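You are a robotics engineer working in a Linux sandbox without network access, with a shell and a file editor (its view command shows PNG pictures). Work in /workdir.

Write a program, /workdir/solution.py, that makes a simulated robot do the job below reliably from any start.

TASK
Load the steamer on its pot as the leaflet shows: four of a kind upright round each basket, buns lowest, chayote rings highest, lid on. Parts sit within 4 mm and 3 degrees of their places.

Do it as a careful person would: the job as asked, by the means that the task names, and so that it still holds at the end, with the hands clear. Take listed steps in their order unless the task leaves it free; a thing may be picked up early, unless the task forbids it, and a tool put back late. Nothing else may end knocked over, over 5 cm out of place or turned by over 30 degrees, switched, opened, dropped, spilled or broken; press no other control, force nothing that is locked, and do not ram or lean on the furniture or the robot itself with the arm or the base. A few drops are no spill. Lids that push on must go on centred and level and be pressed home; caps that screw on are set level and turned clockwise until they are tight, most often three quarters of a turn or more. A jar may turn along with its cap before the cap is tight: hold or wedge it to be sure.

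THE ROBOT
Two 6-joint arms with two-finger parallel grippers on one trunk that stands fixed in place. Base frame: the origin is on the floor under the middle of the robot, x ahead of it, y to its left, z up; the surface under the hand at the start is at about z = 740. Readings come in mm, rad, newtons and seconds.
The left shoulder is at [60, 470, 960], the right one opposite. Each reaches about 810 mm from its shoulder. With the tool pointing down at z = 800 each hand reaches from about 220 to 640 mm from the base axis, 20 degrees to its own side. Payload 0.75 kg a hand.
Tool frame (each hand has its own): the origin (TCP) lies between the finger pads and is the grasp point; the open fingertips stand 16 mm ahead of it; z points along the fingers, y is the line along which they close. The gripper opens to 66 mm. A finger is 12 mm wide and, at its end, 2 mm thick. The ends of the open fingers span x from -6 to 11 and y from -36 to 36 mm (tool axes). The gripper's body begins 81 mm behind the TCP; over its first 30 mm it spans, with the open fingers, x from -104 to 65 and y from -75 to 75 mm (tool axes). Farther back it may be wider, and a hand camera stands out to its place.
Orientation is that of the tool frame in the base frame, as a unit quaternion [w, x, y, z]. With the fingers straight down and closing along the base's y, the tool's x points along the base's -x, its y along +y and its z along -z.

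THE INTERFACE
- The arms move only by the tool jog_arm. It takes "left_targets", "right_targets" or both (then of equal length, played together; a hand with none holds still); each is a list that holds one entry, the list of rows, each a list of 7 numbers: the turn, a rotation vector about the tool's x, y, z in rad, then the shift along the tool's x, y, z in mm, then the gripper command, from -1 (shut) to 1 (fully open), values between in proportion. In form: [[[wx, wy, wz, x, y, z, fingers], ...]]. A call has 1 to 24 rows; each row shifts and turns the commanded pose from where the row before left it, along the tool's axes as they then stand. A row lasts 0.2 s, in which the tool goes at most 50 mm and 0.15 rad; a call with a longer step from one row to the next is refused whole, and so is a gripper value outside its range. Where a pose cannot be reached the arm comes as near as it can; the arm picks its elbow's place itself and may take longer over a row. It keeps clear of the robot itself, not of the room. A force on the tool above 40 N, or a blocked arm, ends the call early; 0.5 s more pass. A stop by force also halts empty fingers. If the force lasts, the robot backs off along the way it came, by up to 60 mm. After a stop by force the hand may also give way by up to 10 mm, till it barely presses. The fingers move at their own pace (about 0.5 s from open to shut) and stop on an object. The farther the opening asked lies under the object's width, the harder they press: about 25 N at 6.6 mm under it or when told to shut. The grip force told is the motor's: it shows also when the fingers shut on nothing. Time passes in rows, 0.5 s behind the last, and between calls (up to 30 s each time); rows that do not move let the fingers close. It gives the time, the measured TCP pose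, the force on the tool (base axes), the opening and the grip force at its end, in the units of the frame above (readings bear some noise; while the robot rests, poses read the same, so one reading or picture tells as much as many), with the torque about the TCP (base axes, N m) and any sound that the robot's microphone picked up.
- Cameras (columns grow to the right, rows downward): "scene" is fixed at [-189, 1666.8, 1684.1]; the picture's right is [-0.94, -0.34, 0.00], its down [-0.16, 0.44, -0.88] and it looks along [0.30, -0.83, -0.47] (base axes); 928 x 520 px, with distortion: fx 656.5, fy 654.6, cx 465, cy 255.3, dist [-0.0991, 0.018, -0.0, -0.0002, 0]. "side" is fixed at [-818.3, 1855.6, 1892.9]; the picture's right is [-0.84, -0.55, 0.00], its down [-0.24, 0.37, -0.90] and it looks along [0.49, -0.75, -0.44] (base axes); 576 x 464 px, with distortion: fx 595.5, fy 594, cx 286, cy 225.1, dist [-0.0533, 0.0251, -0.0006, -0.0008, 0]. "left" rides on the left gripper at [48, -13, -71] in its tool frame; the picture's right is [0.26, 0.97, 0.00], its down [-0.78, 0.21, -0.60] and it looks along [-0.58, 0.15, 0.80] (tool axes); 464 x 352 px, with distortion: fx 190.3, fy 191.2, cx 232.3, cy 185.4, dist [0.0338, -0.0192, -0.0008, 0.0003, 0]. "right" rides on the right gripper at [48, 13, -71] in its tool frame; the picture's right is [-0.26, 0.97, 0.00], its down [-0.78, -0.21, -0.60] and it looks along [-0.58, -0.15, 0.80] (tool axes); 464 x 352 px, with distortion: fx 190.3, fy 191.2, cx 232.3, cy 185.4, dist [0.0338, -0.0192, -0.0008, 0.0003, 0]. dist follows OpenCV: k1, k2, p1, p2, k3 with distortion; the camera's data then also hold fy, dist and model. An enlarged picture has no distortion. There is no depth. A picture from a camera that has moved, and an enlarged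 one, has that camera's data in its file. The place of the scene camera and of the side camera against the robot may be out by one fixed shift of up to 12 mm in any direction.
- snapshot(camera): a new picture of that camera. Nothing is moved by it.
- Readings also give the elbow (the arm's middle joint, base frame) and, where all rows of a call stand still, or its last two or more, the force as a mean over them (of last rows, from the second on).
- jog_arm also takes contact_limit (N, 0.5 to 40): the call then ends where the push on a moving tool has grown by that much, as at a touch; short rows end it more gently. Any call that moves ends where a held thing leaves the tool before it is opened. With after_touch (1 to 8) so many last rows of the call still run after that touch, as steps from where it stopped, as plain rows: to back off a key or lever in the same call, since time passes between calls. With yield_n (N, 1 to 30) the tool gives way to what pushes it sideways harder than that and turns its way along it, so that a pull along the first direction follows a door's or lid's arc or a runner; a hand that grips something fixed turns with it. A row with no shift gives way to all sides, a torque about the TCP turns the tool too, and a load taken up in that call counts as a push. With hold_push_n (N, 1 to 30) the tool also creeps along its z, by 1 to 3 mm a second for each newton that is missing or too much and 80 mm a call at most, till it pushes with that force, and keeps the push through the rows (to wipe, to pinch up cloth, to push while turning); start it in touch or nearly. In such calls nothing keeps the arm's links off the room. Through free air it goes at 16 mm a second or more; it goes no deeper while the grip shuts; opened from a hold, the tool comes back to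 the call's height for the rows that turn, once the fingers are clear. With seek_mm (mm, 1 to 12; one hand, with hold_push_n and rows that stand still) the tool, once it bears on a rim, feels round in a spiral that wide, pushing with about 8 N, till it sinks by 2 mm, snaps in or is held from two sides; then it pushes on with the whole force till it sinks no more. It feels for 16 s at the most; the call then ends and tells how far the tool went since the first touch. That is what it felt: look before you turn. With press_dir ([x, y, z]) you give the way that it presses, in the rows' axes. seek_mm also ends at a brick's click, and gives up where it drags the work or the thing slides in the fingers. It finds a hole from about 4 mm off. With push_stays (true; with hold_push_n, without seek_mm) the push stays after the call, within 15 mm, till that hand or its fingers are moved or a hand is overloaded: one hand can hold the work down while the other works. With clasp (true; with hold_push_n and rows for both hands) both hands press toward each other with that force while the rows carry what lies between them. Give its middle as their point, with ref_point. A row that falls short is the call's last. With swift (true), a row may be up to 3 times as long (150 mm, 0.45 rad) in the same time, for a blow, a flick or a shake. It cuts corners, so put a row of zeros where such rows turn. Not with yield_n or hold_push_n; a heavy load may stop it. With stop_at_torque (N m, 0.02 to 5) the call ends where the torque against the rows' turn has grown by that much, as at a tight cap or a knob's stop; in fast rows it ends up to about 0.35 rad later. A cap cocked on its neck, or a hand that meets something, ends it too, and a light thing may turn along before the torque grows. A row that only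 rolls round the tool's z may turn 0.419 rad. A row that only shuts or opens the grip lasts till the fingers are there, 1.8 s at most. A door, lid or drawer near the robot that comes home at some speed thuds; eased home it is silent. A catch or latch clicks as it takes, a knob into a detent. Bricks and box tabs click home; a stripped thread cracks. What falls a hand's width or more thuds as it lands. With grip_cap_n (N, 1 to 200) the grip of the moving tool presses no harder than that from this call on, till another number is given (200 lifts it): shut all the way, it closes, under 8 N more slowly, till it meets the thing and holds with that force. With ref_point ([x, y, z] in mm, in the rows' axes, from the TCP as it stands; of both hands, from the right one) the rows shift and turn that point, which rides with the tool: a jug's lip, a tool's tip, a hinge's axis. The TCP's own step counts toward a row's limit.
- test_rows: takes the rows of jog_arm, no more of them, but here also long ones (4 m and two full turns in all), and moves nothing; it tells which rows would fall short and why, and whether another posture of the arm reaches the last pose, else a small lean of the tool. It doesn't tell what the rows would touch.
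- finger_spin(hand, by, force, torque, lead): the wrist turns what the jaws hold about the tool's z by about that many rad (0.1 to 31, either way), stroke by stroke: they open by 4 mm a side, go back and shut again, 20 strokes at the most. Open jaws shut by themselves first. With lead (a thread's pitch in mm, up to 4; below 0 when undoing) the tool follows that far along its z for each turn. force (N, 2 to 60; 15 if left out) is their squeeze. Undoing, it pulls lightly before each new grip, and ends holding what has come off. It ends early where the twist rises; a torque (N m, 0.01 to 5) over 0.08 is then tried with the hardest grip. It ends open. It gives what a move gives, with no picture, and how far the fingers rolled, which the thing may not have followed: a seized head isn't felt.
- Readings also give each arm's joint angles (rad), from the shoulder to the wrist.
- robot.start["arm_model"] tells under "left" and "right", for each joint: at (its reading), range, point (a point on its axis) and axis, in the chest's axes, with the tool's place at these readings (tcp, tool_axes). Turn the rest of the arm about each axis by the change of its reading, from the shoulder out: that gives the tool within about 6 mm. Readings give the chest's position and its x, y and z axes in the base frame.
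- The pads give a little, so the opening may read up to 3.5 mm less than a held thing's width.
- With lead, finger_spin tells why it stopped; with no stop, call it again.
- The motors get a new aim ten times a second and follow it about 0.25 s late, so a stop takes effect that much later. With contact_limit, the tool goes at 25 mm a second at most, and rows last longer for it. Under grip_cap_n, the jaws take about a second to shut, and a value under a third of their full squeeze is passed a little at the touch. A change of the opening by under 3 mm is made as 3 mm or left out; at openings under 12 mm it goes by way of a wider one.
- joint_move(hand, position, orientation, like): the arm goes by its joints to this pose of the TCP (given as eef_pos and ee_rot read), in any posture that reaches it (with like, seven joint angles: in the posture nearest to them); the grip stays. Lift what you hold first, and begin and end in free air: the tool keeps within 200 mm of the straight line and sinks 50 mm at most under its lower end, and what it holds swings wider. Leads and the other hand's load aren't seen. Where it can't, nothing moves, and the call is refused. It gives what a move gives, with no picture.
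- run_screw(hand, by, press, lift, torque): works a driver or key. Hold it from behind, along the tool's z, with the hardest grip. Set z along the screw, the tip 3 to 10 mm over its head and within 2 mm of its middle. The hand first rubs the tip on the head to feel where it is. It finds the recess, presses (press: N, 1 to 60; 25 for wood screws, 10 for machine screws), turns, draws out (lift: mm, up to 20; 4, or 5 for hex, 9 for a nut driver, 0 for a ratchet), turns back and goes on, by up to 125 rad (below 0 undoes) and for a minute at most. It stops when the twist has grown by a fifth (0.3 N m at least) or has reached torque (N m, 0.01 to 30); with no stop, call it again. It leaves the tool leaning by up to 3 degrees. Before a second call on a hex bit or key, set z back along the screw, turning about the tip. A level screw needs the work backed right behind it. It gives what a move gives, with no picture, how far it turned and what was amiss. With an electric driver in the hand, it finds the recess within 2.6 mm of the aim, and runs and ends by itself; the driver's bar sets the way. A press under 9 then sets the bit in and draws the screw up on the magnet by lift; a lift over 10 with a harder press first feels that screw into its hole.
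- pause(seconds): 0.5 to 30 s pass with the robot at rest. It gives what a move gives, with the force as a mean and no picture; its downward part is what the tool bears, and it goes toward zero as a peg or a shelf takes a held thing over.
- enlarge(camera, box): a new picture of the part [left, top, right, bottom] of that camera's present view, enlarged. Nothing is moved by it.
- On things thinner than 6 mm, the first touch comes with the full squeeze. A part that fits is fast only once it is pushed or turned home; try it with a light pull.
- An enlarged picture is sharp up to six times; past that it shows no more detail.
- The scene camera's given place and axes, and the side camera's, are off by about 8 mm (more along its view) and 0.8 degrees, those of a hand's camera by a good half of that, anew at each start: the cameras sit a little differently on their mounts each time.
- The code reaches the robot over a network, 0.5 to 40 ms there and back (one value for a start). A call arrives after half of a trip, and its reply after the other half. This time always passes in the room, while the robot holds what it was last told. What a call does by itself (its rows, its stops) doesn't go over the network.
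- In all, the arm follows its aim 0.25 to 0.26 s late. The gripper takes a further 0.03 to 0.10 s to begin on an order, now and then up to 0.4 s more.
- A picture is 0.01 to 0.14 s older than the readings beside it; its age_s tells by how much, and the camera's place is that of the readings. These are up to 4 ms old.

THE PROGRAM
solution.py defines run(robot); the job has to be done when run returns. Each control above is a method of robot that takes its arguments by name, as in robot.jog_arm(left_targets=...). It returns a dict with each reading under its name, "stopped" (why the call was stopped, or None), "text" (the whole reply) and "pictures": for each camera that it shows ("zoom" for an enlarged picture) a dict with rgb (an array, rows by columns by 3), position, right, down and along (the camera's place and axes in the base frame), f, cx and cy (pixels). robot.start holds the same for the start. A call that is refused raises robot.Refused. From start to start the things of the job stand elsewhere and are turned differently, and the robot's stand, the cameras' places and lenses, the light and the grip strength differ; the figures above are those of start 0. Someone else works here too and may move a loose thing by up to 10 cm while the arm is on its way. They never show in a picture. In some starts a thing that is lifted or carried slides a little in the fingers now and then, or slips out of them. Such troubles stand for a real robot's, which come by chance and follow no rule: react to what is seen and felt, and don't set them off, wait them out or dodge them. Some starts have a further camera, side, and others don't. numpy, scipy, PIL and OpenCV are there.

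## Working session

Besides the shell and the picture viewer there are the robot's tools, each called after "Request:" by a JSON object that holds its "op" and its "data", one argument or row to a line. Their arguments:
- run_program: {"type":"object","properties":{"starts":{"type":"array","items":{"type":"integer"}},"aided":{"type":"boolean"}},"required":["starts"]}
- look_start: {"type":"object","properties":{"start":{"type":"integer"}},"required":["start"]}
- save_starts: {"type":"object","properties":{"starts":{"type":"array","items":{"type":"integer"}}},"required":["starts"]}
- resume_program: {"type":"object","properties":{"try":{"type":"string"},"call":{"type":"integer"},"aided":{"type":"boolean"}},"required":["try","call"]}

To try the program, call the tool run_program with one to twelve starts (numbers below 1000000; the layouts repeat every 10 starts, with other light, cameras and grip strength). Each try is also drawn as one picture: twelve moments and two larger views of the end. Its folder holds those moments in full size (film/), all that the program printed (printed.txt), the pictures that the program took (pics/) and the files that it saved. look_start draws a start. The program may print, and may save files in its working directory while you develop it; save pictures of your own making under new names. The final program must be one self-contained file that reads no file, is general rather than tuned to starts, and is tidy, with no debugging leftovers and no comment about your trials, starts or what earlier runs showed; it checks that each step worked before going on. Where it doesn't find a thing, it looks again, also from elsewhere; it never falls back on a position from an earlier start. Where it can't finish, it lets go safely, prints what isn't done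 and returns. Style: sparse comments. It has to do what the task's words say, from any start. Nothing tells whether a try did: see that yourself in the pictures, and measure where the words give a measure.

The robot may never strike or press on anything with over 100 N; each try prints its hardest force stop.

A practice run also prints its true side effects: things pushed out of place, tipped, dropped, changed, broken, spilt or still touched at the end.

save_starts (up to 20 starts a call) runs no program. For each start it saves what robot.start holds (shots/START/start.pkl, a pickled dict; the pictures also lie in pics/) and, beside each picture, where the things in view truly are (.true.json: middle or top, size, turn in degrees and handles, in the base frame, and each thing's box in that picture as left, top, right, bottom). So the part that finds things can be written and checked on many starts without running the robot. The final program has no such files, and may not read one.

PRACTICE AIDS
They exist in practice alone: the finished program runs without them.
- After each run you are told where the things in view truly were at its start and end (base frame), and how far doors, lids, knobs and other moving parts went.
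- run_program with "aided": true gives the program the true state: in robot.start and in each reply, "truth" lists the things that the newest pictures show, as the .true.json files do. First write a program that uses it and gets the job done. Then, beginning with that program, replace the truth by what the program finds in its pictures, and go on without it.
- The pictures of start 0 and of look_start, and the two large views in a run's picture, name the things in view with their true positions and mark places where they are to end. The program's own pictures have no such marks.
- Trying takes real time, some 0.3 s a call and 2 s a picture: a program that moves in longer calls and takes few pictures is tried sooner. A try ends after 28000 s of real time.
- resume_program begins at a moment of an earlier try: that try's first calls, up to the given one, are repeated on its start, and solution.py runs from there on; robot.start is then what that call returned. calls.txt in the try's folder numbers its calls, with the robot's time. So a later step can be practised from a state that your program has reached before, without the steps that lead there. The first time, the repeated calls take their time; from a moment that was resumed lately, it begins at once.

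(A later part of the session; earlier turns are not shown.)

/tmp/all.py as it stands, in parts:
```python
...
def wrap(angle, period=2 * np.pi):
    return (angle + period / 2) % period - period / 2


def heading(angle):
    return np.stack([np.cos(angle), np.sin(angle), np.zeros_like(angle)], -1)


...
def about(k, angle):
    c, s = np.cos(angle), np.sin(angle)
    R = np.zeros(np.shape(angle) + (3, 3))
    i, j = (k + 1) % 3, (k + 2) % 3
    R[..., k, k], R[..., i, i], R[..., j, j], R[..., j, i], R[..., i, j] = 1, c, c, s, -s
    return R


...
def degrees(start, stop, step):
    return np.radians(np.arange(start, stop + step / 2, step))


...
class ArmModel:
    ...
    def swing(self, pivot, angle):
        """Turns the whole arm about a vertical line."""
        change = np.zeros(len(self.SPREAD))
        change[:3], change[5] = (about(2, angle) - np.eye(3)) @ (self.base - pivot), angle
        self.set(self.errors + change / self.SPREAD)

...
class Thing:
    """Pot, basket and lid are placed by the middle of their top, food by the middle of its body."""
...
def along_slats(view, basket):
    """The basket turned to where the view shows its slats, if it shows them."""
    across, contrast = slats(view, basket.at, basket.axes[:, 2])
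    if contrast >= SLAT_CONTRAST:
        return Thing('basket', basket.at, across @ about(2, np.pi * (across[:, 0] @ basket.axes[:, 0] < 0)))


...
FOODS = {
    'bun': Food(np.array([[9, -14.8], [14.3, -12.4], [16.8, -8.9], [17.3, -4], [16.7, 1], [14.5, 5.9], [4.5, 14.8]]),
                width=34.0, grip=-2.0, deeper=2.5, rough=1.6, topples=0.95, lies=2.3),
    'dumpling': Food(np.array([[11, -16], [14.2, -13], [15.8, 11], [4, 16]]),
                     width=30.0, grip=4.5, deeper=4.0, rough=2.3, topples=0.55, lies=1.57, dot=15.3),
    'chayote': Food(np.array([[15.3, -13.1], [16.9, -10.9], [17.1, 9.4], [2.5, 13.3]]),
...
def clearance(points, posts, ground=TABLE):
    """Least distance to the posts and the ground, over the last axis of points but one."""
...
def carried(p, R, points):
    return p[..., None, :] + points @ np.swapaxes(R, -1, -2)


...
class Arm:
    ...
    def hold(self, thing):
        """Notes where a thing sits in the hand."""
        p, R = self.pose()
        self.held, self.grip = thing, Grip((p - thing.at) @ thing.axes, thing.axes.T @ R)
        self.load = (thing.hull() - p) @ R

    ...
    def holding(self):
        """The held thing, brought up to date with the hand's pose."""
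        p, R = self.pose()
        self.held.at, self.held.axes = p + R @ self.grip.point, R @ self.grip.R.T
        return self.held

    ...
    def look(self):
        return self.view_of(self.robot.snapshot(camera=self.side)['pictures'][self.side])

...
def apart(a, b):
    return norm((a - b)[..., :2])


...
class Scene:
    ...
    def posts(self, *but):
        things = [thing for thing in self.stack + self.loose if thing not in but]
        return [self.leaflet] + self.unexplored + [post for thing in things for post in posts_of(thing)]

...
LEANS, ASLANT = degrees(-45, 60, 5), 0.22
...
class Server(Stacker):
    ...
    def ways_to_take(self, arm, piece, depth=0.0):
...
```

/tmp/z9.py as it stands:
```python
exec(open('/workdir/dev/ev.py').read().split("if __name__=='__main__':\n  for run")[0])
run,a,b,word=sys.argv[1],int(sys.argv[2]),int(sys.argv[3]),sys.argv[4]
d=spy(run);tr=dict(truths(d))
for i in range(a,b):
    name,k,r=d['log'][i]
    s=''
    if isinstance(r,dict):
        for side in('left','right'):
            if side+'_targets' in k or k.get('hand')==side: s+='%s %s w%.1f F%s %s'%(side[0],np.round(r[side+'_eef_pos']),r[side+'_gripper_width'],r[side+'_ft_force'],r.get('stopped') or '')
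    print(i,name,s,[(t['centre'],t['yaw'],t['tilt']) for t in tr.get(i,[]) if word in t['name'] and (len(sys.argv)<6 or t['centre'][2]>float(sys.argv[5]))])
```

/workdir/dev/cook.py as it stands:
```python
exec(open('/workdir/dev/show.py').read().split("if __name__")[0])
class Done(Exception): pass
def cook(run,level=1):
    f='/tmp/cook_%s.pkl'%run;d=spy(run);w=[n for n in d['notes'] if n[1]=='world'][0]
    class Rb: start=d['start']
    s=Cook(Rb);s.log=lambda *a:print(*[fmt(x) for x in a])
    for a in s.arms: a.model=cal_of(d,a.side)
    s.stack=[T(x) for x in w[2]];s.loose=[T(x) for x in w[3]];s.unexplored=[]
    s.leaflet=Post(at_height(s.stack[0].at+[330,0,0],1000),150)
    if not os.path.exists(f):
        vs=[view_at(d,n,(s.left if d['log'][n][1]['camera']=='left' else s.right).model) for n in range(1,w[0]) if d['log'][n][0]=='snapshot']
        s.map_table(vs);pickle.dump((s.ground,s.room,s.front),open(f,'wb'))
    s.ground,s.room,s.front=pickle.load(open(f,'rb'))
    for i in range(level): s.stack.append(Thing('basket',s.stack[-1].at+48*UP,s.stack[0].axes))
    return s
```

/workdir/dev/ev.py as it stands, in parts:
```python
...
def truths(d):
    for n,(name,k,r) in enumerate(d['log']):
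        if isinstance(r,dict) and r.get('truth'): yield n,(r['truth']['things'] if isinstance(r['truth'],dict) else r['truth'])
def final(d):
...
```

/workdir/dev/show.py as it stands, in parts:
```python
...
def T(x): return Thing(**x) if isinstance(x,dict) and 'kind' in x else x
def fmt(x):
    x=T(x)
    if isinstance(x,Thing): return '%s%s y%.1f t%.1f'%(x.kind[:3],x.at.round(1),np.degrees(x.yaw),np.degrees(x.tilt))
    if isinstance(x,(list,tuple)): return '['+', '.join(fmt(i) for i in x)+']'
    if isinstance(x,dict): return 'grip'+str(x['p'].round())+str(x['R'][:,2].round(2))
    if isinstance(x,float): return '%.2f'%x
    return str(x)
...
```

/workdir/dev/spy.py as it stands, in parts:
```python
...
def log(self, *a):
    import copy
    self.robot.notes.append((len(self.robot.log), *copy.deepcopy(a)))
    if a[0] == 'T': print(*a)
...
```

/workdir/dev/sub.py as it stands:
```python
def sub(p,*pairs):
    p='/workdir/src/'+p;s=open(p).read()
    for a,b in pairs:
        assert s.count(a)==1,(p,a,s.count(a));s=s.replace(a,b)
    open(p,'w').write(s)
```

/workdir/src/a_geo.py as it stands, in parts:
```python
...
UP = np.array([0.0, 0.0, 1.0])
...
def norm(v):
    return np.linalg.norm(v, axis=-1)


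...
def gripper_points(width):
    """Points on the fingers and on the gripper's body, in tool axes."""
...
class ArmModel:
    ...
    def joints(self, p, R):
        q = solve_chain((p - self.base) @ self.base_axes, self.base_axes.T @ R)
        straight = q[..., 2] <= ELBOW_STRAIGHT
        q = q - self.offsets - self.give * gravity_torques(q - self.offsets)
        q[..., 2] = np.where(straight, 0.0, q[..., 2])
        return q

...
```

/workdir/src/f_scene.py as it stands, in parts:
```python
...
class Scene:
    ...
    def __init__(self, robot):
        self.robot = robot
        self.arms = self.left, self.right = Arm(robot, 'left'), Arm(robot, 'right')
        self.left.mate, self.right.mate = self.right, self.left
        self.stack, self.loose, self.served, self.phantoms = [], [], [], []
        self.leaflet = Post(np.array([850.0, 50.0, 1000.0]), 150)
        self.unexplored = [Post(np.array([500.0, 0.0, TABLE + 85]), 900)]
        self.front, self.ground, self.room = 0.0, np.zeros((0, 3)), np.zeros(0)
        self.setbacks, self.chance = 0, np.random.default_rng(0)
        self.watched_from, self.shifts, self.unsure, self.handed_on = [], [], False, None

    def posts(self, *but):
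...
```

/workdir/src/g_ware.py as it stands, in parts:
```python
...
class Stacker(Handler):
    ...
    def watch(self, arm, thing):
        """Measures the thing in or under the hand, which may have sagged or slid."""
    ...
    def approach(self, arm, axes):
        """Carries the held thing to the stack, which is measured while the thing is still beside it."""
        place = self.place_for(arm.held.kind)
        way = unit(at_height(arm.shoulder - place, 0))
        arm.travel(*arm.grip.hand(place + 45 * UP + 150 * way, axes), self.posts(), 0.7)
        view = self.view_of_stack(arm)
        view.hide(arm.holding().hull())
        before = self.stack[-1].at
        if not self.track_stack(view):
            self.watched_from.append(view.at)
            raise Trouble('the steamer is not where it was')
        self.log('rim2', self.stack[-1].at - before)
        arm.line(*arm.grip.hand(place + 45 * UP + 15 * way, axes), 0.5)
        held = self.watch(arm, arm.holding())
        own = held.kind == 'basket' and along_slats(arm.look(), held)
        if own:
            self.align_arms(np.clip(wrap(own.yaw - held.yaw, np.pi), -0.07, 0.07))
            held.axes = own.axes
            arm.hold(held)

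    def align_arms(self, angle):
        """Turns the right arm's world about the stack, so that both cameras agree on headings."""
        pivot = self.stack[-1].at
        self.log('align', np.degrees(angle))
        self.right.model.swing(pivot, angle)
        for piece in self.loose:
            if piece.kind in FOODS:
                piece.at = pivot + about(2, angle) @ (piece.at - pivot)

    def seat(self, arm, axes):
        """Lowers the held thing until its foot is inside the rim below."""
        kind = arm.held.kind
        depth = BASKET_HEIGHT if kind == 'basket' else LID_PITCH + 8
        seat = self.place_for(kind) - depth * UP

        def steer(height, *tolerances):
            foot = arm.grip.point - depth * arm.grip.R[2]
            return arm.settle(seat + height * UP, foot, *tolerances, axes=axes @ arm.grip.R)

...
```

```bash
cd /workdir && cat src/c_a_ware.py
```

```text
# ---------------------------------------------------------------- pot, baskets and lid

@dataclass(eq=False)
class Thing:
    """Pot, basket and lid are placed by the middle of their top, food by the middle of its body."""
    kind: str
    at: np.ndarray
    axes: np.ndarray

    @property
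    def yaw(self):
        return bearing(self.axes[:, 0])

    @property
    def tilt(self):
        return tilt_of(self.axes[:, 2])

    def hull(self):
        """Points round the thing."""
        axis = self.axes[:, 2]
        if self.kind in FOODS:
            return np.concatenate([circle(self.at + z * axis, r, 8, axis) for r, z in FOODS[self.kind].profile[[0, 2, -2, -1]]])
        depth = {'pot': POT_RIM - TABLE, 'basket': BASKET_HEIGHT, 'lid': LID_PITCH + 8}[self.kind]
        return np.concatenate([circle(self.at - z * axis, 77, 16, axis) for z in (0, depth)])


def tipped(axis):
    """The shortest turn that takes the vertical to an axis."""
    return turn(unit(np.cross(UP, axis) + [1e-9, 0, 0]) * tilt_of(axis))


def slats(view, at, axis):
    """Axes whose x lies across the slats of a basket, and the slats' contrast."""
    step, size, axes = 1.5, 1024, tipped(axis)
    flat = square(60, step)
    points = at - BASKET_DEPTH * axis + flat @ axes[:, :2].T
    ways = points - view.at
    mouth = view.at + ways * ((at - view.at) @ axis / (ways @ axis))[..., None]
    seen = view.sees(points) & (norm(flat) < 60) & (norm(mouth - at) < 66)
    if seen.sum() < 500:
        return axes, 0.0
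    shade = sample(view.light + 2 * view.yellowness, view.project(points))
    shade = (shade - blur_within(shade, seen, 5)) * blur(seen, 1.5) * seen
    waves = np.stack(np.meshgrid(*[np.fft.fftfreq(size, step)] * 2, indexing='ij'), -1)
    power = np.abs(np.fft.fft2(shade, (size, size))) ** 2 * (np.abs(norm(waves) * SLAT_PITCH - 1) < 0.15)
    peak = waves.reshape(-1, 2)[power.argmax()]
    weights = (power - 0.6 * power.max()).clip(0) * (norm(waves - peak) < 0.2 / SLAT_PITCH)
    return axes @ about(2, bearing(np.tensordot(weights, waves))), np.sqrt(power.max()) / seen.sum()


def along_slats(view, basket):
    """The basket turned to where the view shows its slats, if it shows them."""
    across, contrast = slats(view, basket.at, basket.axes[:, 2])
    if contrast >= SLAT_CONTRAST:
        return Thing('basket', basket.at, across @ about(2, np.pi * (across[:, 0] @ basket.axes[:, 0] < 0)))


def handle_yaw(views, at):
    """Heading of the line through the pot's two handles."""
    bars = [(x, side * 22, 0, 1) for x in (84, 88, 92, 96) for side in (-1, 1)] + [(102.5, y, 1, 0) for y in (-12, -4, 4, 12)]
    bars = np.array(bars + [(-x, y, dx, dy) for x, y, dx, dy in bars])
    flat = bars[:, :2] + np.array([0, -7.5, 7.5])[:, None, None] * bars[:, 2:]
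    angles = degrees(0, 179.75, 0.25)
    points = at - 17 * UP + np.einsum('aij,knj->akni', about(2, angles)[:, :, :2], flat)
    scores, counts = np.zeros(len(angles)), np.zeros(len(angles))
    for view in views:
        ways = unit(view.at - points)
        seen = view.sees(points) & (norm(points + ways * (17 / ways[..., 2:]) - at) > 78)
        shade = sample(view.light, view.project(points))
        scores += (np.clip(shade[:, 1:].min(1) - shade[:, 0], -0.1, 1.0) * seen.all(1)).sum(1)
        counts += seen.all(1).sum(1)
    scores /= np.maximum(counts, counts.max() / 2 + 1)
    offsets = wrap(angles - angles[scores.argmax()], np.pi)
    weights = (scores - 0.7 * scores.max()).clip(0) * (np.abs(offsets) < 0.1) + 1e-12
    return angles[scores.argmax()] + np.average(offsets, weights=weights)


def weave(view, at, axes):
    """The lid's pose up to whole squares of its weave, and the weave's contrast."""
    flat, middle = square(64, 1.5), at - 2 * axes[:, 2]
    points = middle + flat @ axes[:, :2].T
    seen = view.sees(points) & (norm(flat) < 64) & (norm(flat) > 12)
    if seen.sum() < 800:
        return at, axes, 0.0
    shade = np.log(sample(view.rgb[..., 2], view.project(points)) + 10)
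    shade = (blur_within(shade, seen, 1.2) - blur_within(shade, seen, 2.5)).clip(-0.1, 0.1)[seen]
    rays = points[seen] - view.at
    radii = norm(flat[seen] - flat[seen].mean(0))

    def frame(x):
        return view.at + (middle - view.at) * (1 + x[3]), axes @ turn([x[0], x[1], 0]) @ about(2, x[2])

    def waves(x, reach):
        origin, turned = frame(x)
        spots = (view.at - origin + rays * ((origin - view.at) @ turned[:, 2] / (rays @ turned[:, 2]))[:, None]) @ turned[:, :2]
        weights = np.exp(-(radii / reach) ** 2)
        return (weights * shade) @ np.exp(1j * np.pi * spots @ [[1, 1], [1, -1]] / WEAVE_PITCH) / weights.sum()

    def fading(x, reach):
        return -np.sqrt(np.abs(waves(x, reach)).prod())

    x = min(itertools.product([0], [0], degrees(-45, 42, 3), (-0.05, 0, 0.05)), key=lambda x: fading(x, 30))
    for reach in (30, 90):
        options = {'initial_simplex': x + 0.02 * np.eye(5, 4), 'xatol': 5e-4, 'fatol': 1e-4}
        x = minimize(fading, x, args=(reach,), method='Nelder-Mead', options=options).x
    origin, turned = frame(x)
    shift = np.angle(waves(x, 90) * [-1, 1]) @ [[1, 1], [1, -1]] * WEAVE_PITCH / (2 * np.pi)
    return origin + turned @ np.r_[shift, 2], turned, -fading(x, 90) / shade.std()


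def lid_in(view, near):
    at, axes = near.at, near.axes
    for _ in range(2):
        at, axes, contrast = weave(view, at, axes)
        cells = square(2, 1).reshape(-1, 2)
        middles = at + WEAVE_PITCH * cells @ axes[:, :2].T
        rings = [middles[:, None] + circle(np.zeros(3), radius, 60, axes[:, 2]) for radius in (73, 77)]
        seen = view.sees(rings[0]) & view.sees(rings[1])
        steps = norm(sample(view.rgb, view.project(rings[0])) - sample(view.rgb, view.project(rings[1])))
        edges = (np.minimum(steps, 70) * seen).sum(1) / (seen.sum(1) + 5)
        at, axes = middles[edges.argmax()], axes @ about(2, cells[edges.argmax()].sum() % 2 * np.pi / 2)
    if contrast > 0.25 and edges.max() > 15:
        return Thing('lid', at, axes @ about(2, np.pi * (axes[:, 0] @ near.axes[:, 0] < 0)))


def rim_contrast(view, centres, axis, band):
    """How well rims with these middles lie on the picture's edges."""
    rings = [centres[..., None, :] + circle(np.zeros(3), radius, 60, axis) for radius in (band[0] + 2, np.mean(band), band[1] - 2)]
    outside, top, inside = (sample(view.rgb, view.project(ring)) for ring in rings)
    seen = view.sees(rings[0]) & view.sees(rings[2])
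    edges = np.sqrt(np.minimum(norm(top - outside), 70) * np.minimum(norm(top - inside) + 10, 70))
    return (edges * seen).sum(-1) / (seen.sum(-1) + 5)


def rim_in(view, guesses, loose, least):
    kind, fits = guesses[0].kind, []
    band = POT_BAND if kind == 'pot' else BASKET_BAND
    for near in guesses:
        axis, shifts = near.axes[:, 2], square(15, 1.5).reshape(-1, 2) @ near.axes[:, :2].T
        shift = shifts[(rim_contrast(view, near.at + shifts, axis, band) - 0.03 * norm(shifts) ** 2).argmax()]
        for start in (near.at, near.at + shift):
            fit = fit_rim([view], start, band, loose, (4, 3, 2, 1.5), axis)
            if fit and len(fit[2][0].rays) > least and norm(fit[0] - near.at) < 28 and fit[2][0].share > 0.68:
                fits.append(fit[2][0])
        if near is guesses[0] and any(fit.share > 0.88 for fit in fits):
            break
    if fits:
        best = max(fits, key=lambda fit: rim_contrast(view, fit.centre, fit.axis, band) + 10 * fit.share)
        seen = Thing(kind, best.centre, tipped(best.axis) @ tipped(guesses[0].axes[:, 2]).T @ guesses[0].axes)
        return kind == 'basket' and along_slats(view, seen) or seen


def ware_in(view, guesses, loose=(10, 10, 10, 0.05, 0.05), least=35):
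    """The pot, a basket or the lid, measured near one of the poses that it is thought to have."""
    if guesses[0].kind == 'lid':
        return next(filter(None, (lid_in(view, near) for near in guesses)), None)
    return rim_in(view, guesses, loose, least)


def baskets_in(view, centre, half):
    found = []
    for sighting in find_rims(view, BASKET_BAND, centre, half, 0):
        axes, contrast = slats(view, sighting.centre, sighting.axis)
        if contrast > SLAT_CONTRAST and view.steepness(sighting.centre) > 0.55:
            found.append((Thing('basket', sighting.centre, axes), sighting))
    return found


def lids_in(view, centre, half):
    points, pixels, seen = view.plan_view(centre, half, 3.0)
    bamboo = sample(view.bamboo().astype(np.float32), pixels) * seen
    cover = [cv2.filter2D(bamboo, -1, disc(*radii, 3), borderType=cv2.BORDER_CONSTANT) for radii in ((0, 72), (81, 93))]
    guesses = [points[i, j] for i, j in peaks(cover[0] - 0.7 * cover[1], 0.45, 35) if view.steepness(points[i, j]) > 0.6]
    return [lid for lid in (lid_in(view, Thing('lid', at, np.eye(3))) for at in guesses) if lid]
```

```bash
cd /workdir && cat > /tmp/m6.py <<'EOF'
exec(open('/workdir/dev/ev.py').read().split("if __name__=='__main__':\n  for run")[0])
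for f in sorted(glob.glob('/workdir/runs/02[2-4]_*/spy.pkl')):
    run=f.split('/')[-2];d=spy(run);st=final(d);out=[];cum=0;lv=0
    for i,n in enumerate(d['notes']):
        if n[1]=='align': cum+=n[2];w=T(d['notes'][i-1][3]) if d['notes'][i-1][1]=='watch' else None;out.append('%+.1f(t%.0f)'%(cum,np.degrees(w.tilt) if w else -1))
        if n[1]=='done' and n[2]=='basket' and not (i+1<len(d['notes']) and d['notes'][i+1][1]=='T'):
            lv+=1;k='B%d'%lv;out.append('e%+.1f |'%(st[k][1]-n[5]) if k in st else '? |')
    print(run[:3],run[9:],*out)
EOF
python3 /tmp/m6.py
```

```text
022 100 -0.4(t2) e-0.9 |
022 107 +0.4(t3) e+0.2 | -0.2(t3) e-0.1 | e+0.0 |
022 112 -0.3(t5) e+0.2 | -0.7(t3) e+1.5 | -0.5(t5) e+1.2 |
022 113 -1.8(t3) e+1.5 | -0.7(t3) e+0.4 |
022 114 +0.1(t5) e-0.1 | -0.8(t4) e+0.8 | +0.5(t3) e+0.2 |
022 115 -0.3(t3) e+0.2 | +0.0(t3) e-0.3 | +0.5(t4) e-0.3 |
022 116 -0.8(t0) e-0.2 | -0.4(t2) e-0.3 | +0.5(t6) e-0.5 |
022 117 -0.4(t4) e+0.2 | -0.1(t3) e+0.1 | +0.1(t3) e-0.4 |
022 118 +0.5(t3) e-0.3 | +0.4(t5) e-0.0 | +0.7(t5) e-0.1 |
022 119 +0.7(t1) e-1.0 | -0.3(t1) e-0.4 | +0.1(t12) +0.0(t7) e+0.1 |
022 120 -0.6(t2) e-0.7 | -0.6(t3) e+0.4 | -1.6(t5) e+0.4 |
022 121 +0.8(t4) e+0.7 | +0.2(t3) e+0.9 |
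023 100 +0.0(t2) e-1.2 | -0.3(t4) e+0.1 | -0.7(t5) e-0.2 |
023 113 -1.8(t3) e+0.9 | -0.7(t3) e+0.4 | -0.2(t4) e+0.7 |
023 121 +0.0(t4) e+1.1 | -1.3(t5) e+3.0 | +1.6(t4) e+0.1 |
023 122 -0.4(t4) e-0.2 | -0.6(t2) e+0.0 | -0.7(t5) e+0.3 |
023 123 -1.3(t3) e+0.9 | -1.0(t3) e+0.8 | +0.6(t4) e-0.8 |
023 124 -0.2(t5) e+0.1 | -0.6(t4) e+0.8 | +0.1(t3) e-0.1 |
023 125 -0.2(t3) e-1.0 |
023 126 -0.3(t0) e+0.2 | -0.4(t2) e-0.0 | +1.2(t3) e-1.1 |
023 127 +0.3(t4) e-0.1 | -0.2(t3) e-0.3 | +0.2(t3) e+0.1 |
023 128 +0.8(t3) e-0.8 | +0.3(t5) e-0.4 | +0.9(t5) e-1.4 |
023 129 +0.5(t1) e+0.0 | -0.1(t8) -0.0(t6) e+0.1 | +0.3(t3) e-0.2 |
023 130 +0.5(t2) e-0.9 | -0.6(t4) e+0.1 | -0.6(t5) e+0.0 |
024 125 -0.4(t3) e+0.3 | -0.3(t3) e+0.9 | -0.6(t3) e+1.1 |
024 131 -1.0(t5) e+1.0 | +0.1(t4) e-0.2 | -0.3(t5) e-0.2 |
024 132 -0.3(t5) e+0.0 | -0.9(t3) e+0.7 | -0.9(t5) e+0.5 |
024 133 -1.6(t3) e+1.0 | -1.4(t3) e+0.4 | +0.0(t3) e-0.8 |
024 134 -0.0(t5) e-0.0 | -0.1(t5) e+0.7 | +0.5(t3) e-0.1 |
024 135 -0.2(t3) e+0.4 | -0.8(t1) e+0.6 | -0.1(t3) e+0.8 |
024 136 -0.7(t1) e+0.1 | -0.3(t1) e-0.1 | +0.2(t1) e-0.8 |
024 137 +0.3(t4) e-0.3 |
024 138 +0.1(t2) e-0.0 | +0.8(t5) e-1.1 |
024 139 +0.3(t1) e-1.1 | -0.6(t3) e+0.0 | +0.6(t4) e-0.1 |
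024 140 -0.2(t3) e-0.1 | -0.7(t3) e+0.4 | -1.2(t6) e-0.1 |
024 141 +0.2(t4) e-0.1 | -3.5(t6) e+3.8 | -1.1(t6) e+1.3 |
```

```bash
cd /workdir && cat > /tmp/m6.py <<'EOF'
exec(open('/workdir/dev/ev.py').read().split("if __name__=='__main__':\n  for run")[0])
E=[]
for f in sorted(glob.glob('/workdir/runs/0[12]*_*/spy.pkl')):
    run=f.split('/')[-2]
    if run<'016': continue
    try: d=spy(run);st=final(d)
    except Exception as e: continue
    cum=0;lv=0
    for i,n in enumerate(d['notes']):
        if n[1]=='align': cum+=n[2]
        if n[1]=='done' and n[2]=='basket' and not (i+1<len(d['notes']) and d['notes'][i+1][1]=='T'):
            lv+=1;k='B%d'%lv
            if k in st:
                e=st[k][1]-n[5];E.append((e,e+cum,cum,n[5]))
                if abs(e+cum)>1.4: print(run,k,np.round(E[-1],1))
E=np.array(E);print(len(E),E.std(0),np.abs(E).max(0))
EOF
python3 /tmp/m6.py; grep -n "swing" src/*.py; sed -n '/^class ArmModel/,/^def /p' src/a_geo.py | head -90
```

```text
017_start3 B1 [-1.9 -1.9  0.  -0.1]
017_start6 B1 [ 3.2  3.2  0.  -0.2]
017_start6 B2 [3.5 3.5 0.  0.5]
017_start6 B3 [2.9 2.9 0.  0.1]
017_start7 B1 [-6.8 -6.8  0.  -0.2]
020_start2 B1 [-1.6 -1.6  0.   0.6]
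020_start3 B1 [-1.9 -1.9  0.  -0.1]
020_start3 B2 [-2.1 -2.1  0.   0.1]
020_start3 B3 [-1.9 -1.9  0.  -0.1]
020_start6 B1 [1.5 1.5 0.  0.5]
020_start6 B3 [1.9 1.9 0.  0.1]
021_start103 B2 [-2.2 -3.6 -1.4  0.2]
022_start121 B1 [ 0.7  1.5  0.8 -0.7]
023_start121 B2 [ 3.   1.8 -1.3 -0. ]
023_start121 B3 [ 0.1  1.7  1.6 -0.1]
177 [1.02 0.98 0.57 0.35] [6.82 6.82 3.54 1.45]
src/a_geo.py:194:    def swing(self, pivot, angle):
src/c_b_food.py:178:        swing = degrees(-48, 48, 8)[:, None]
src/c_b_food.py:179:        fans.append(outward[:, None] * np.cos(swing) + np.cross(seen.rays, outward)[:, None] * np.sin(swing))
src/g_ware.py:173:        swings = [np.zeros(3)] + [angle * axis for axis in (hinge, R[:, 1]) for angle in (0.12, -0.12, 0.24)]
src/g_ware.py:174:        guesses = [Thing(thing.kind, pad + turn(swing) @ (thing.at - pad) - drop * UP, turn(swing) @ thing.axes)
src/g_ware.py:175:                   for swing in swings for drop in (0, 8)]
src/g_ware.py:213:        self.right.model.swing(pivot, angle)
class ArmModel:
    """Where the hand and its camera truly are, given the joint readings."""

    # base shift, base tilt, joint offsets, give of joints 1 to 4 per N m, camera shift, camera turn
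    SPREAD = np.r_[8, 8, 20, 0.006, 0.006, [0.015] * 3, [0.05] * 3, 0.0015, 0.0015, 0.004, 0.004, [4] * 3, [0.006] * 3]

    def __init__(self, side, start):
        p, R = read_pose(start, side)
        picture = start['pictures'][side]
        self.shoulder = SHOULDER[side]
        self.mount_at, self.mount_axes = R.T @ (picture['position'] - p), R.T @ picture_axes(picture)
        self.lens = np.array([picture['f'], picture['cx'], picture['cy']])
        self.white = np.ones(3, np.float32)
        self.set(np.zeros(len(self.SPREAD)))

    def set(self, errors):
        self.errors = errors
        e = errors * self.SPREAD
        self.base, self.base_axes = self.shoulder + e[:3], turn([e[3], e[4], 0])
        self.offsets, self.give = e[5:11], np.r_[0, e[11:15], 0]
        self.camera_at, self.camera_axes = self.mount_at + e[15:18], turn(e[18:21]) @ self.mount_axes

    def swing(self, pivot, angle):
        """Turns the whole arm about a vertical line."""
        change = np.zeros(len(self.SPREAD))
        change[:3], change[5] = (about(2, angle) - np.eye(3)) @ (self.base - pivot), angle
        self.set(self.errors + change / self.SPREAD)

    def pose(self, q, torques=None):
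        p, R = chain(q + self.offsets + self.give * (gravity_torques(q) if torques is None else torques))[:2]
        return self.base + p @ self.base_axes.T, self.base_axes @ R

    def camera(self, q, torques=None):
        p, R = self.pose(q, torques)
        return p + R @ self.camera_at, R @ self.camera_axes

    def joints(self, p, R):
        q = solve_chain((p - self.base) @ self.base_axes, self.base_axes.T @ R)
        straight = q[..., 2] <= ELBOW_STRAIGHT
        q = q - self.offsets - self.give * gravity_torques(q - self.offsets)
        q[..., 2] = np.where(straight, 0.0, q[..., 2])
        return q

    def joints_of_picture(self, picture):
        R = picture_axes(picture) @ self.mount_axes.T
        return solve_chain(np.asarray(picture['position']) - R @ self.mount_at - self.shoulder, R)
```

```bash
cd /workdir && cat > /tmp/e5.py <<'EOF'
exec(open('dev/sub.py').read())
s=open('src/g_ware.py').read()
a=s.index("        held = self.watch(arm, arm.holding())\n        own =");b=s.index("    def seat(self, arm, axes):")
s=s[:a]+'''        self.watch(arm, arm.holding())
        self.align_arms(arm)

    def align_arms(self, arm):
        """Turns the right arm's world about the stack, so that both cameras agree on a held basket's heading."""
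        own = arm.held.kind == 'basket' and along_slats(arm.look(), arm.held)
        if own:
            applied = np.median(self.skews)
            self.skews.append(applied + wrap(own.yaw - arm.held.yaw, np.pi))
            angle, pivot = np.median(self.skews) - applied, self.stack[-1].at
            self.log('align', np.degrees(angle), np.degrees(self.skews))
            self.right.model.swing(pivot, angle)
            for thing in [arm.held] + [piece for piece in self.loose if piece.kind in FOODS]:
                thing.at, thing.axes = pivot + about(2, angle) @ (thing.at - pivot), about(2, angle) @ thing.axes
            arm.hold(arm.held)

'''+s[b:]
open('src/g_ware.py','w').write(s)
sub('g_ware.py',('''                continue
            for _ in range(3):
                steer(14''','''                continue
            self.align_arms(arm)
            for _ in range(3):
                steer(14'''))
sub('f_scene.py',("        self.watched_from, self.shifts, self.unsure, self.handed_on = [], [], False, None\n",
"        self.watched_from, self.shifts, self.skews = [], [], [0.0]\n        self.unsure, self.handed_on = False, None\n"))
EOF
python3 /tmp/e5.py; python3 dev/show.py 024_start137 175 205 | cut -c1-200;  python3 /tmp/z9.py 024_start137 186 196 bun | cut -c1-260; python3 dev/show.py 024_start138 276 305 | cut -c1-200;  python3 /tmp/z9.py 024_start138 283 291 basket | cut -c1-260
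```

```text
178 hand bun[255.6   3.1 805.3] y60.5 t1.5 None None
191 examine left bun[256.5   0.9 754.8] y0.0 t0.0 bun[254.6   4.1 754.1] y0.0 t0.0
192 direct left bun[254.6   4.1 754.1] y0.0 t0.0 2 [7.65, False, -0.09, 2.50]
194 hover left bun[254.6   4.1 754.1] y0.0 t0.0 None
194 T 194 a bun is not where it was
196 examine left bun[254.6   4.1 754.1] y0.0 t0.0 None
197 T 197 a bun has been moved
199 examine left bun[264.9  79.8 758.3] y0.0 t0.0 bun[268.   82.1 754.3] y0.0 t0.0
200 T 200 no grip was found for a bun
203 examine left bun[268.   82.1 754.3] y0.0 t0.0 bun[268.4  81.8 754.1] y0.0 t0.0
204 T 204 no grip was found for a bun
186 jog_arm r [262.   0. 766.] w42.2 F[-0.3, -0.9, -0.5]  [([414.0, 73.0, 829.0], 120.0, 0), ([262.0, 5.0, 755.0], -107.0, 0), ([375.0, -389.0, 753.0], -63.0, 131), ([366.0, 132.0, 829.0], -160.0, 0)]
187 jog_arm r [260.  -2. 812.] w42.2 F[0.7, -0.3, -1.9]  [([414.0, 73.0, 829.0], 120.0, 0), ([262.0, 5.0, 755.0], -107.0, 0), ([375.0, -389.0, 753.0], -63.0, 131), ([366.0, 132.0, 829.0], -160.0, 0)]
188 jog_arm r [ 367. -448. 1032.] w42.2 F[4.2, 0.6, 1.4]  [([414.0, 73.0, 829.0], 120.0, 0), ([262.0, 5.0, 755.0], -107.0, 0), ([375.0, -389.0, 753.0], -63.0, 131), ([366.0, 132.0, 829.0], -160.0, 0)]
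189 jog_arm l [242.  25. 837.] w65.6 F[0.6, -1.2, 3.0]  [([414.0, 73.0, 829.0], 120.0, 0), ([262.0, 5.0, 755.0], -107.0, 0), ([375.0, -389.0, 753.0], -63.0, 131), ([366.0, 132.0, 829.0], -160.0, 0)]
190 enlarge  [([414.0, 73.0, 829.0], 120.0, 0), ([262.0, 5.0, 755.0], -107.0, 0), ([375.0, -389.0, 753.0], -63.0, 131), ([366.0, 132.0, 829.0], -160.0, 0)]
191 snapshot  [([414.0, 73.0, 829.0], 120.0, 0), ([262.0, 5.0, 755.0], -107.0, 0), ([375.0, -389.0, 753.0], -63.0, 131), ([366.0, 132.0, 829.0], -160.0, 0)]
192 jog_arm l [264.  -0. 812.] w40.5 F[-2.6, 6.3, 1.2]  [([414.0, 73.0, 829.0], 120.0, 0), ([275.0, 84.0, 755.0], -109.0, 0), ([375.0, -389.0, 753.0], -63.0, 131), ([366.0, 132.0, 829.0], -160.0, 0)]
193 enlarge  [([414.0, 73.0, 829.0], 120.0, 0), ([275.0, 84.0, 755.0], -109.0, 0), ([375.0, -389.0, 753.0], -63.0, 131), ([366.0, 132.0, 829.0], -160.0, 0)]
194 jog_arm l [230.  16. 838.] w65.6 F[0.4, -5.4, -1.7]  [([414.0, 73.0, 829.0], 120.0, 0), ([275.0, 84.0, 755.0], -109.0, 0), ([375.0, -389.0, 753.0], -63.0, 131), ([366.0, 132.0, 829.0], -160.0, 0)]
195 enlarge  [([414.0, 73.0, 829.0], 120.0, 0), ([275.0, 84.0, 755.0], -109.0, 0), ([375.0, -389.0, 753.0], -63.0, 131), ([366.0, 132.0, 829.0], -160.0, 0)]
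276 check [1.35, 1.25, 0.55, 0.66] bun[503.    2.2 828.5] y0.0 t0.0 bun[505.2  54.1 828.6] y0.0 t0.0 bun[451.2   3.9 828.5] y0.0 t0.0 bun[453.4  56.2 828.6] y0.0 t0.0
278 plan basket 5.59 5.58 1.50 grip[-23. -69. -11.][-0.32  0.12 -0.94]
282 hover left bas[564.7 227.3 805.8] y-70.7 t0.3 bas[565.3 226.5 806.4] y-70.6 t0.2
284 down [-0.27  0.6  -0.97]
285 shut basket 4.70
287 T 287 the left arm was stopped in row 16 (left hand): the held thing left the tool; the commande
294 T 294 a basket has been moved
300 T 300 a basket is not where it was
305 plan basket 5.58 5.58 1.50 grip[-23. -69. -11.][-0.32  0.12 -0.94]
283 jog_arm l [488. 219. 796.] w22.9 F[1.5, -1.4, 1.0]  [([474.0, 22.0, 830.0], 177.0, 0), ([562.0, 219.0, 778.0], -71.0, 0), ([415.0, 403.0, 778.0], -46.0, 0)]
284 jog_arm l [488. 220. 795.] w4.7 F[3.3, -2.8, 4.0]  [([474.0, 22.0, 830.0], 177.0, 0), ([561.0, 212.0, 778.0], -77.0, 0), ([415.0, 403.0, 778.0], -46.0, 0)]
285 jog_arm l [488. 220. 876.] w3.5 F[0.3, -0.9, -3.5]  [([474.0, 22.0, 830.0], 177.0, 0), ([554.0, 213.0, 819.0], -78.0, 12), ([415.0, 403.0, 778.0], -46.0, 0)]
286 jog_arm l [458. 202. 945.] w0.0 F[3.4, -3.5, 0.9] stopped in row 16 (left hand): the held thing left the tool; the commanded pose is now the measured one [([473.0, 20.0, 830.0], 177.0, 0), ([532.0, 157.0, 808.0], -139.0, 31), ([415.0, 403.0, 778.0], -46.0,
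287 pause  [([473.0, 20.0, 830.0], 177.0, 0), ([532.0, 157.0, 808.0], -139.0, 31), ([415.0, 403.0, 778.0], -46.0, 0)]
288 joint_move l [458. 202. 945.] w0.0 F[0.7, -0.2, -0.9]  [([473.0, 20.0, 830.0], 177.0, 0), ([532.0, 157.0, 808.0], -139.0, 31), ([415.0, 403.0, 778.0], -46.0, 0)]
289 jog_arm l [458. 202. 945.] w0.0 F[-0.2, 0.0, -0.2]  [([473.0, 20.0, 830.0], 177.0, 0), ([532.0, 157.0, 808.0], -139.0, 31), ([415.0, 403.0, 778.0], -46.0, 0)]
290 jog_arm l [458. 202. 984.] w0.0 F[0.2, 0.0, -2.8]  [([473.0, 20.0, 830.0], 177.0, 0), ([532.0, 157.0, 808.0], -139.0, 31), ([415.0, 403.0, 778.0], -46.0, 0)]
```

View /workdir/runs/024_start138/film.png

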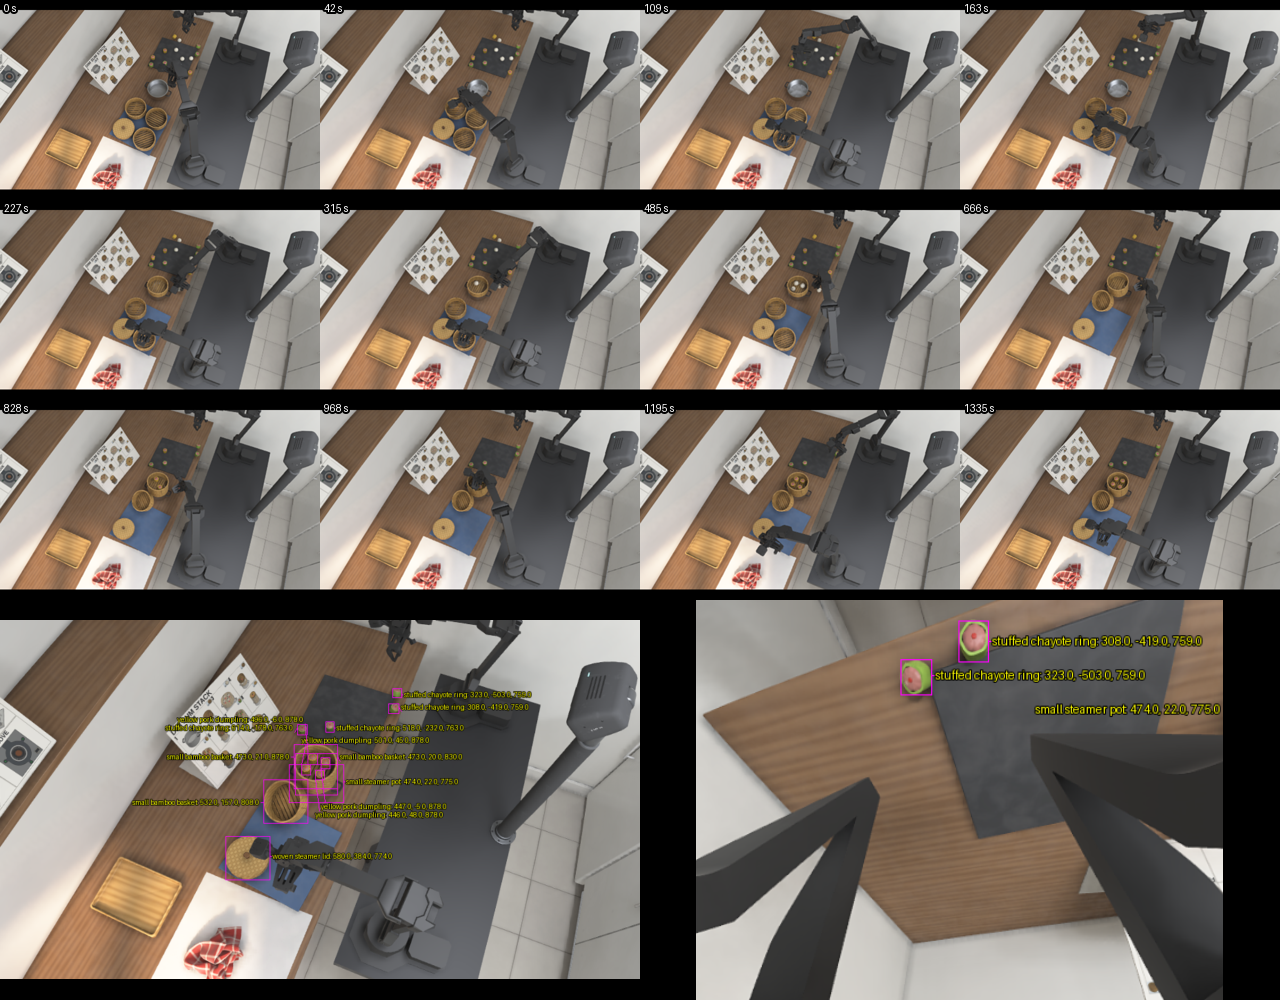

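```bash
cd /workdir && cat > /tmp/m7.py <<'EOF'
exec(open('/workdir/dev/ev.py').read().split("if __name__=='__main__':\n  for run")[0])
rows=[]
for f in sorted(glob.glob('/workdir/runs/02[0-4]_*/spy.pkl')):
    run=f.split('/')[-2];d=spy(run);tr=dict(truths(d));N=d['notes']
    for i,n in enumerate(N):
        if n[1]=='shut' and n[2]=='basket':
            plan=[m for m in N[:i] if m[1]=='plan'][-1];g=plan[6];k=n[0]-1
            z=g['R'][:,2];lean=np.degrees(np.arcsin(-g['R'][2,0]))
            p=np.array(d['log'][k][2]['left_eef_pos'])
            def near(k):
                bs=[t for t in tr.get(k,[]) if 'basket' in t['name']];p=np.array(d['log'][k][2]['left_eef_pos'])
                bs=[t for t in bs if abs(norm((np.array(t['centre'])-p)[:2])-72)<25 and abs(t['centre'][2]-p[2]+20)<45]
                return bs[0] if bs else None
            a,b,c=near(k-1),near(k),near(k+1)
            nxt=next((m for m in N[i+1:] if m[1] in('T','done')),None)
            slip=nxt and nxt[1]=='T' and 'left the tool' in nxt[4] if nxt and len(nxt)>4 and nxt[1]=='T' else (nxt and nxt[1]=='T' and 'left the tool' in str(nxt[-1]))
            down=N[i-1][2]
            rows.append((lean,n[3],wrap(b['yaw']-a['yaw'],180) if a and b else np.nan,c['tilt'] if c else np.nan,bool(slip),down[2]))
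            if slip or (c and c['tilt']>8): print(run,n[0],np.round(rows[-1],1))
R=np.array(rows,float)
for l in np.unique(R[:,0].round()):
    r=R[R[:,0].round()==l];print(l,len(r),'w',r[:,1].mean().round(1),'spin',np.nanmean(np.abs(r[:,2])).round(1),'sag',np.nanpercentile(r[:,3],[50,90,100]),'slips',r[:,4].sum())
EOF
python3 /tmp/m7.py; sed -n '/^def gripper_points/,/^def /p' src/a_geo.py; cat src/b_view.py | sed -n '/^def find_rims/,$p'; sed -n '/^def fit_rim/,/^def find_rims/p' src/b_view.py
```

```text
def gripper_points(width):
    """Points on the fingers and on the gripper's body, in tool axes."""
    s = np.arange(0.0, 67.0, 3.0)
    inner, outer = width / 2 + 0 * s, width / 2 + 2 + np.minimum(0.47 * s, 29)
    front, back = 9.3 + 0.316 * s, -0.3 - 0.42 * s
    fingers = [np.c_[x, side * y, 16 - s] for side in (-1, 1)
               for x, y in ((front, inner), (front, outer), (back, inner), (back, outer), ((front + back) / 2, outer))]
    boxes = [((-22, 22), np.linspace(-76, 76, 7), (-62, -81, -105)),
             ((40, 66), (-24, 0, 24), (-60, -85)),
             ((-110, -85, -60), (-34, 0, 34), (-81, -110, -140)),
             ((-35, 35), (-35, 35), (-120, -160, -200, -230))]
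    return np.concatenate(fingers), np.concatenate([np.stack(grid(*box), -1) for box in boxes]).astype(float)


def read_pose(reply, side):
def find_rims(view, band, centre, half, unsure):
    """Rims of one kind in a level square; unsure is the camera's possible error of aim."""
    step = 2.0
    points, pixels, seen = view.plan_view(centre, half, step)
    radius = np.hypot(*np.mgrid[-50:51, -50:51]) * step

    def mean_under(image, kernel, least):
        cover = fftconvolve(seen.astype(np.float32), kernel / kernel.sum(), 'same')
        return fftconvolve(image * seen, kernel / kernel.sum(), 'same') / np.maximum(cover, least)

    sizes = np.arange(-1, 1.01, 0.25) * unsure * 100 if unsure > 0.01 else [0.0]
    if band == BASKET_BAND:
        green = np.log(sample(view.rgb[..., 1], pixels) + 20)
        ridge = np.clip(blur(green, 0.8) - blur(green, 3), -0.04, 0.08) / 0.08 * sample(blur(view.bamboo(), 1), pixels)
        scores = [mean_under(ridge, 1.0 * (np.abs(radius - 72 - size) < 2.2), 0.7) for size in sizes]
    else:
        grey = sample(np.clip((0.28 - np.abs(view.redness + view.yellowness)) / 0.12, 0, 1), pixels)
        scores = [mean_under(grey, 1.0 * (np.abs(radius - 70 - size) < 6), 0.7)
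                  - 1.5 * mean_under(grey, 1.0 * (np.abs(radius - 86 - size) < 6), 0.3) for size in sizes]
    found = []
    for i, j in peaks(np.max(scores, 0), 0.2, 25):
        scale = 1 + sizes[np.argmax([score[i, j] for score in scores])] / 74
        loose = np.array([10, 10, 5, 0.03, 0.03]) + unsure * np.array([100, 100, 200, 1, 1])
        fit = fit_rim([view], view.at + (points[i, j] - view.at) / scale, band, loose, (6, 4, 3, 2, 1.5))
        if fit and fit[2][0].share > 0.65 and len(fit[2][0].rays) > 45:
            sighting = fit[2][0]
            sighting.centre = view.on_plane(view.project(fit[0]), centre[2])
            if all(norm(sighting.centre - other.centre) > 100 for other in found):
                found.append(sighting)
    return found
def fit_rim(views, centre, band, loose=(10, 10, 10, 0.05, 0.05), reaches=(7, 4, 2, 1.5), axis=UP):
    """Middle and axis of a rim near a guess, with what each view shows of it."""
    guess = np.r_[centre, axis[:2]]
    x = guess.copy()
    for reach in reaches:
        found = [(view, rim_edges(view, x[:3], tilted(x[3:]), band, reach)) for view in views]
        found = [(view, *edges) for view, edges in found if edges and len(edges[0]) > 10]
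        if not found:
            return None

        def misses(x):
            return [rim_misses(view.at, rays @ view.axes.T, x[:3], tilted(x[3:]), np.mean(band)) * weights
                    for view, rays, weights, _ in found]

        x = least_squares(lambda x: np.concatenate(misses(x) + [0.5 * (x - guess) / loose]), x, loss='cauchy',
                          f_scale=max(reach / 4, 0.5), x_scale=[1, 1, 1, 0.02, 0.02], max_nfev=15).x
    sightings = []
    for (view, rays, weights, tried), miss in zip(found, misses(x)):
        good = np.abs(miss) < 0.6
        sightings.append(Sighting(view, x[:3], tilted(x[3:]), np.mean(band), rays[good], weights[good], good.sum() / tried))
    return x[:3], tilted(x[3:]), sightings


def peaks(score, floor, apart):
    score = score.copy()
    for _ in range(10):
        i, j = np.unravel_index(score.argmax(), score.shape)
        if score[i, j] < floor:
            return
        yield i, j
        score[max(i - apart, 0):i + apart, max(j - apart, 0):j + apart] = -np.inf


def find_rims(view, band, centre, half, unsure):Traceback (most recent call last):
  File "/tmp/m7.py", line 7, in <module>
    plan=[m for m in N[:i] if m[1]=='plan'][-1];g=plan[6];k=n[0]-1
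                                                  ~~~~^^^
IndexError: tuple index out of range
```

```bash
cd /workdir && sed -i 's/g=plan\[6\]/g=plan[-1]/' /tmp/m7.py && python3 /tmp/m7.py
```

```text
020_start1 81 [ 0.   4.2 -4.   nan  1.  -2.9]
022_start114 319 [ 0.   4.2  0.   nan  1.  -1.5]
023_start129 344 [-30.    4.7  -8.    2.    1.   -2.3]
023_start129 372 [-30.    5.   -7.    9.    0.   -1.4]
024_start138 285 [20.   4.7 -6.  12.   1.  -1. ]
-30.0 25 w 4.8 spin 7.4 sag [3.  4.6 9. ] slips 1.0
-20.0 4 w 5.1 spin 2.0 sag [1.  4.5 6. ] slips 0.0
-10.0 5 w 5.0 spin 3.2 sag [1. 1. 1.] slips 0.0
0.0 63 w 4.7 spin 1.5 sag [1. 2. 3.] slips 2.0
10.0 35 w 4.6 spin 1.5 sag [1. 2. 2.] slips 0.0
20.0 30 w 4.6 spin 1.6 sag [ 1.  2. 12.] slips 1.0
30.0 4 w 4.7 spin 1.8 sag [3. 3. 3.] slips 0.0
```

```bash
cd /workdir && cat > /tmp/m8.py <<'EOF'
exec(open('/workdir/dev/cook.py').read())
for level in (1,3):
    s=cook('024_start137',level);print(fmt(s.stack[-1]),s.front)
    s.loose=[t for t in s.loose if t.kind in FOODS and apart(t.at,s.stack[0].at)>200 or t.kind=='lid']
    for x in list(range(232,330,16)):
        row=''
        for y in range(240,-20,-16):
            g=np.array([x,y,740.])
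            if apart(g,s.stack[0].at)<96: row+='  . ';continue
            t=Thing('bun',g+14.8*UP,np.eye(3))
            row+='%4.0f'%max(s.ways_to_take(a,t).rating.max() for a in s.arms)
        print(x,row)
t=Thing('bun',np.array([268,82,754.3]),np.eye(3));s=cook('024_start137',1);s.loose=[]
for a in s.arms:
    o=s.ways_to_take(a,t);i=np.unravel_index(o.rating.argmax(),o.rating.shape);print(o.rating[i],i[0]*5,np.degrees(LEANS[i[1]]))
    p,R=o.p[i],o.R[i];f,h=gripper_points(41.5);print(clearance(carried(p,R,f),s.posts(),738),clearance(carried(p,R,h),s.posts(),750),a.model.joints(p,R))
EOF
python3 /tmp/m8.py; sed -n '/^def tool_axes/,/^def /p' src/a_geo.py
```

```text
bas[384.1  99.8 858. ] y173.9 t0.0 222.09126466694727
232    5   5   5   5   5   5   5   3   1   1   2   5   5   5   5   5   5
248    5   5   5   5   5   3 -25 -44 -36 -43 -52 -24   2   5   5   5   5
264    5   5   5   5   5   5 -13 -30 -27 -21 -21   2   5   5   5   5   5
280    5   5   5   5   5   5   0  -8 -24 -11   1   5   5   5   5   5   5
296    5   5   5   5   5   1 -17  .   .   .   .   .    5   5   5   5   5
312    5   5   5   5   5  .   .   .   .   .   .   .   .    5   5   5   5
328    5   5   5   5  .   .   .   .   .   .   .   .   .   .    5   5   5
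bas[384.1  99.8 954. ] y173.9 t0.0 222.09126466694727
232    5   5   5   5   5   5   5   3   1   1   2   5   5   5   5   5   5
248    5   5   5   5   5   3 -25 -44 -36 -43 -52 -24   2   5   5   5   5
264    5   5   5   5   5   5 -13 -62 -80 -70 -23   2   5   5   5   5   5
280    5   5   5   5   5   5 -15 -47 -80 -74 -22   3   5   5   5   5   5
296    5   5   5   5   5  -2 -44  .   .   .   .   .   -2   3   5   5   5
312    5   5   5   5  -0  .   .   .   .   .   .   .   .    2   4   5   5
328    5   5   5   5  .   .   .   .   .   .   .   .   .   .    1   5   5
-22.981735578771882 35 14.999999999999998
6.072945038944816 -0.3998175704964524 [-1.2   0.66  1.66  0.36  0.9  -1.99]
-10.984705473906102 40 20.0
7.61782006478154 2.6819945056489076 [ 1.26  0.91  1.17 -0.26  0.79  0.7 ]
def tool_axes(yaw, lean=0.0):
    """Fingers down, then leant so that they point toward the heading yaw."""
    return about(2, yaw) @ about(1, np.pi - lean)


def tilt_of(axis):
```

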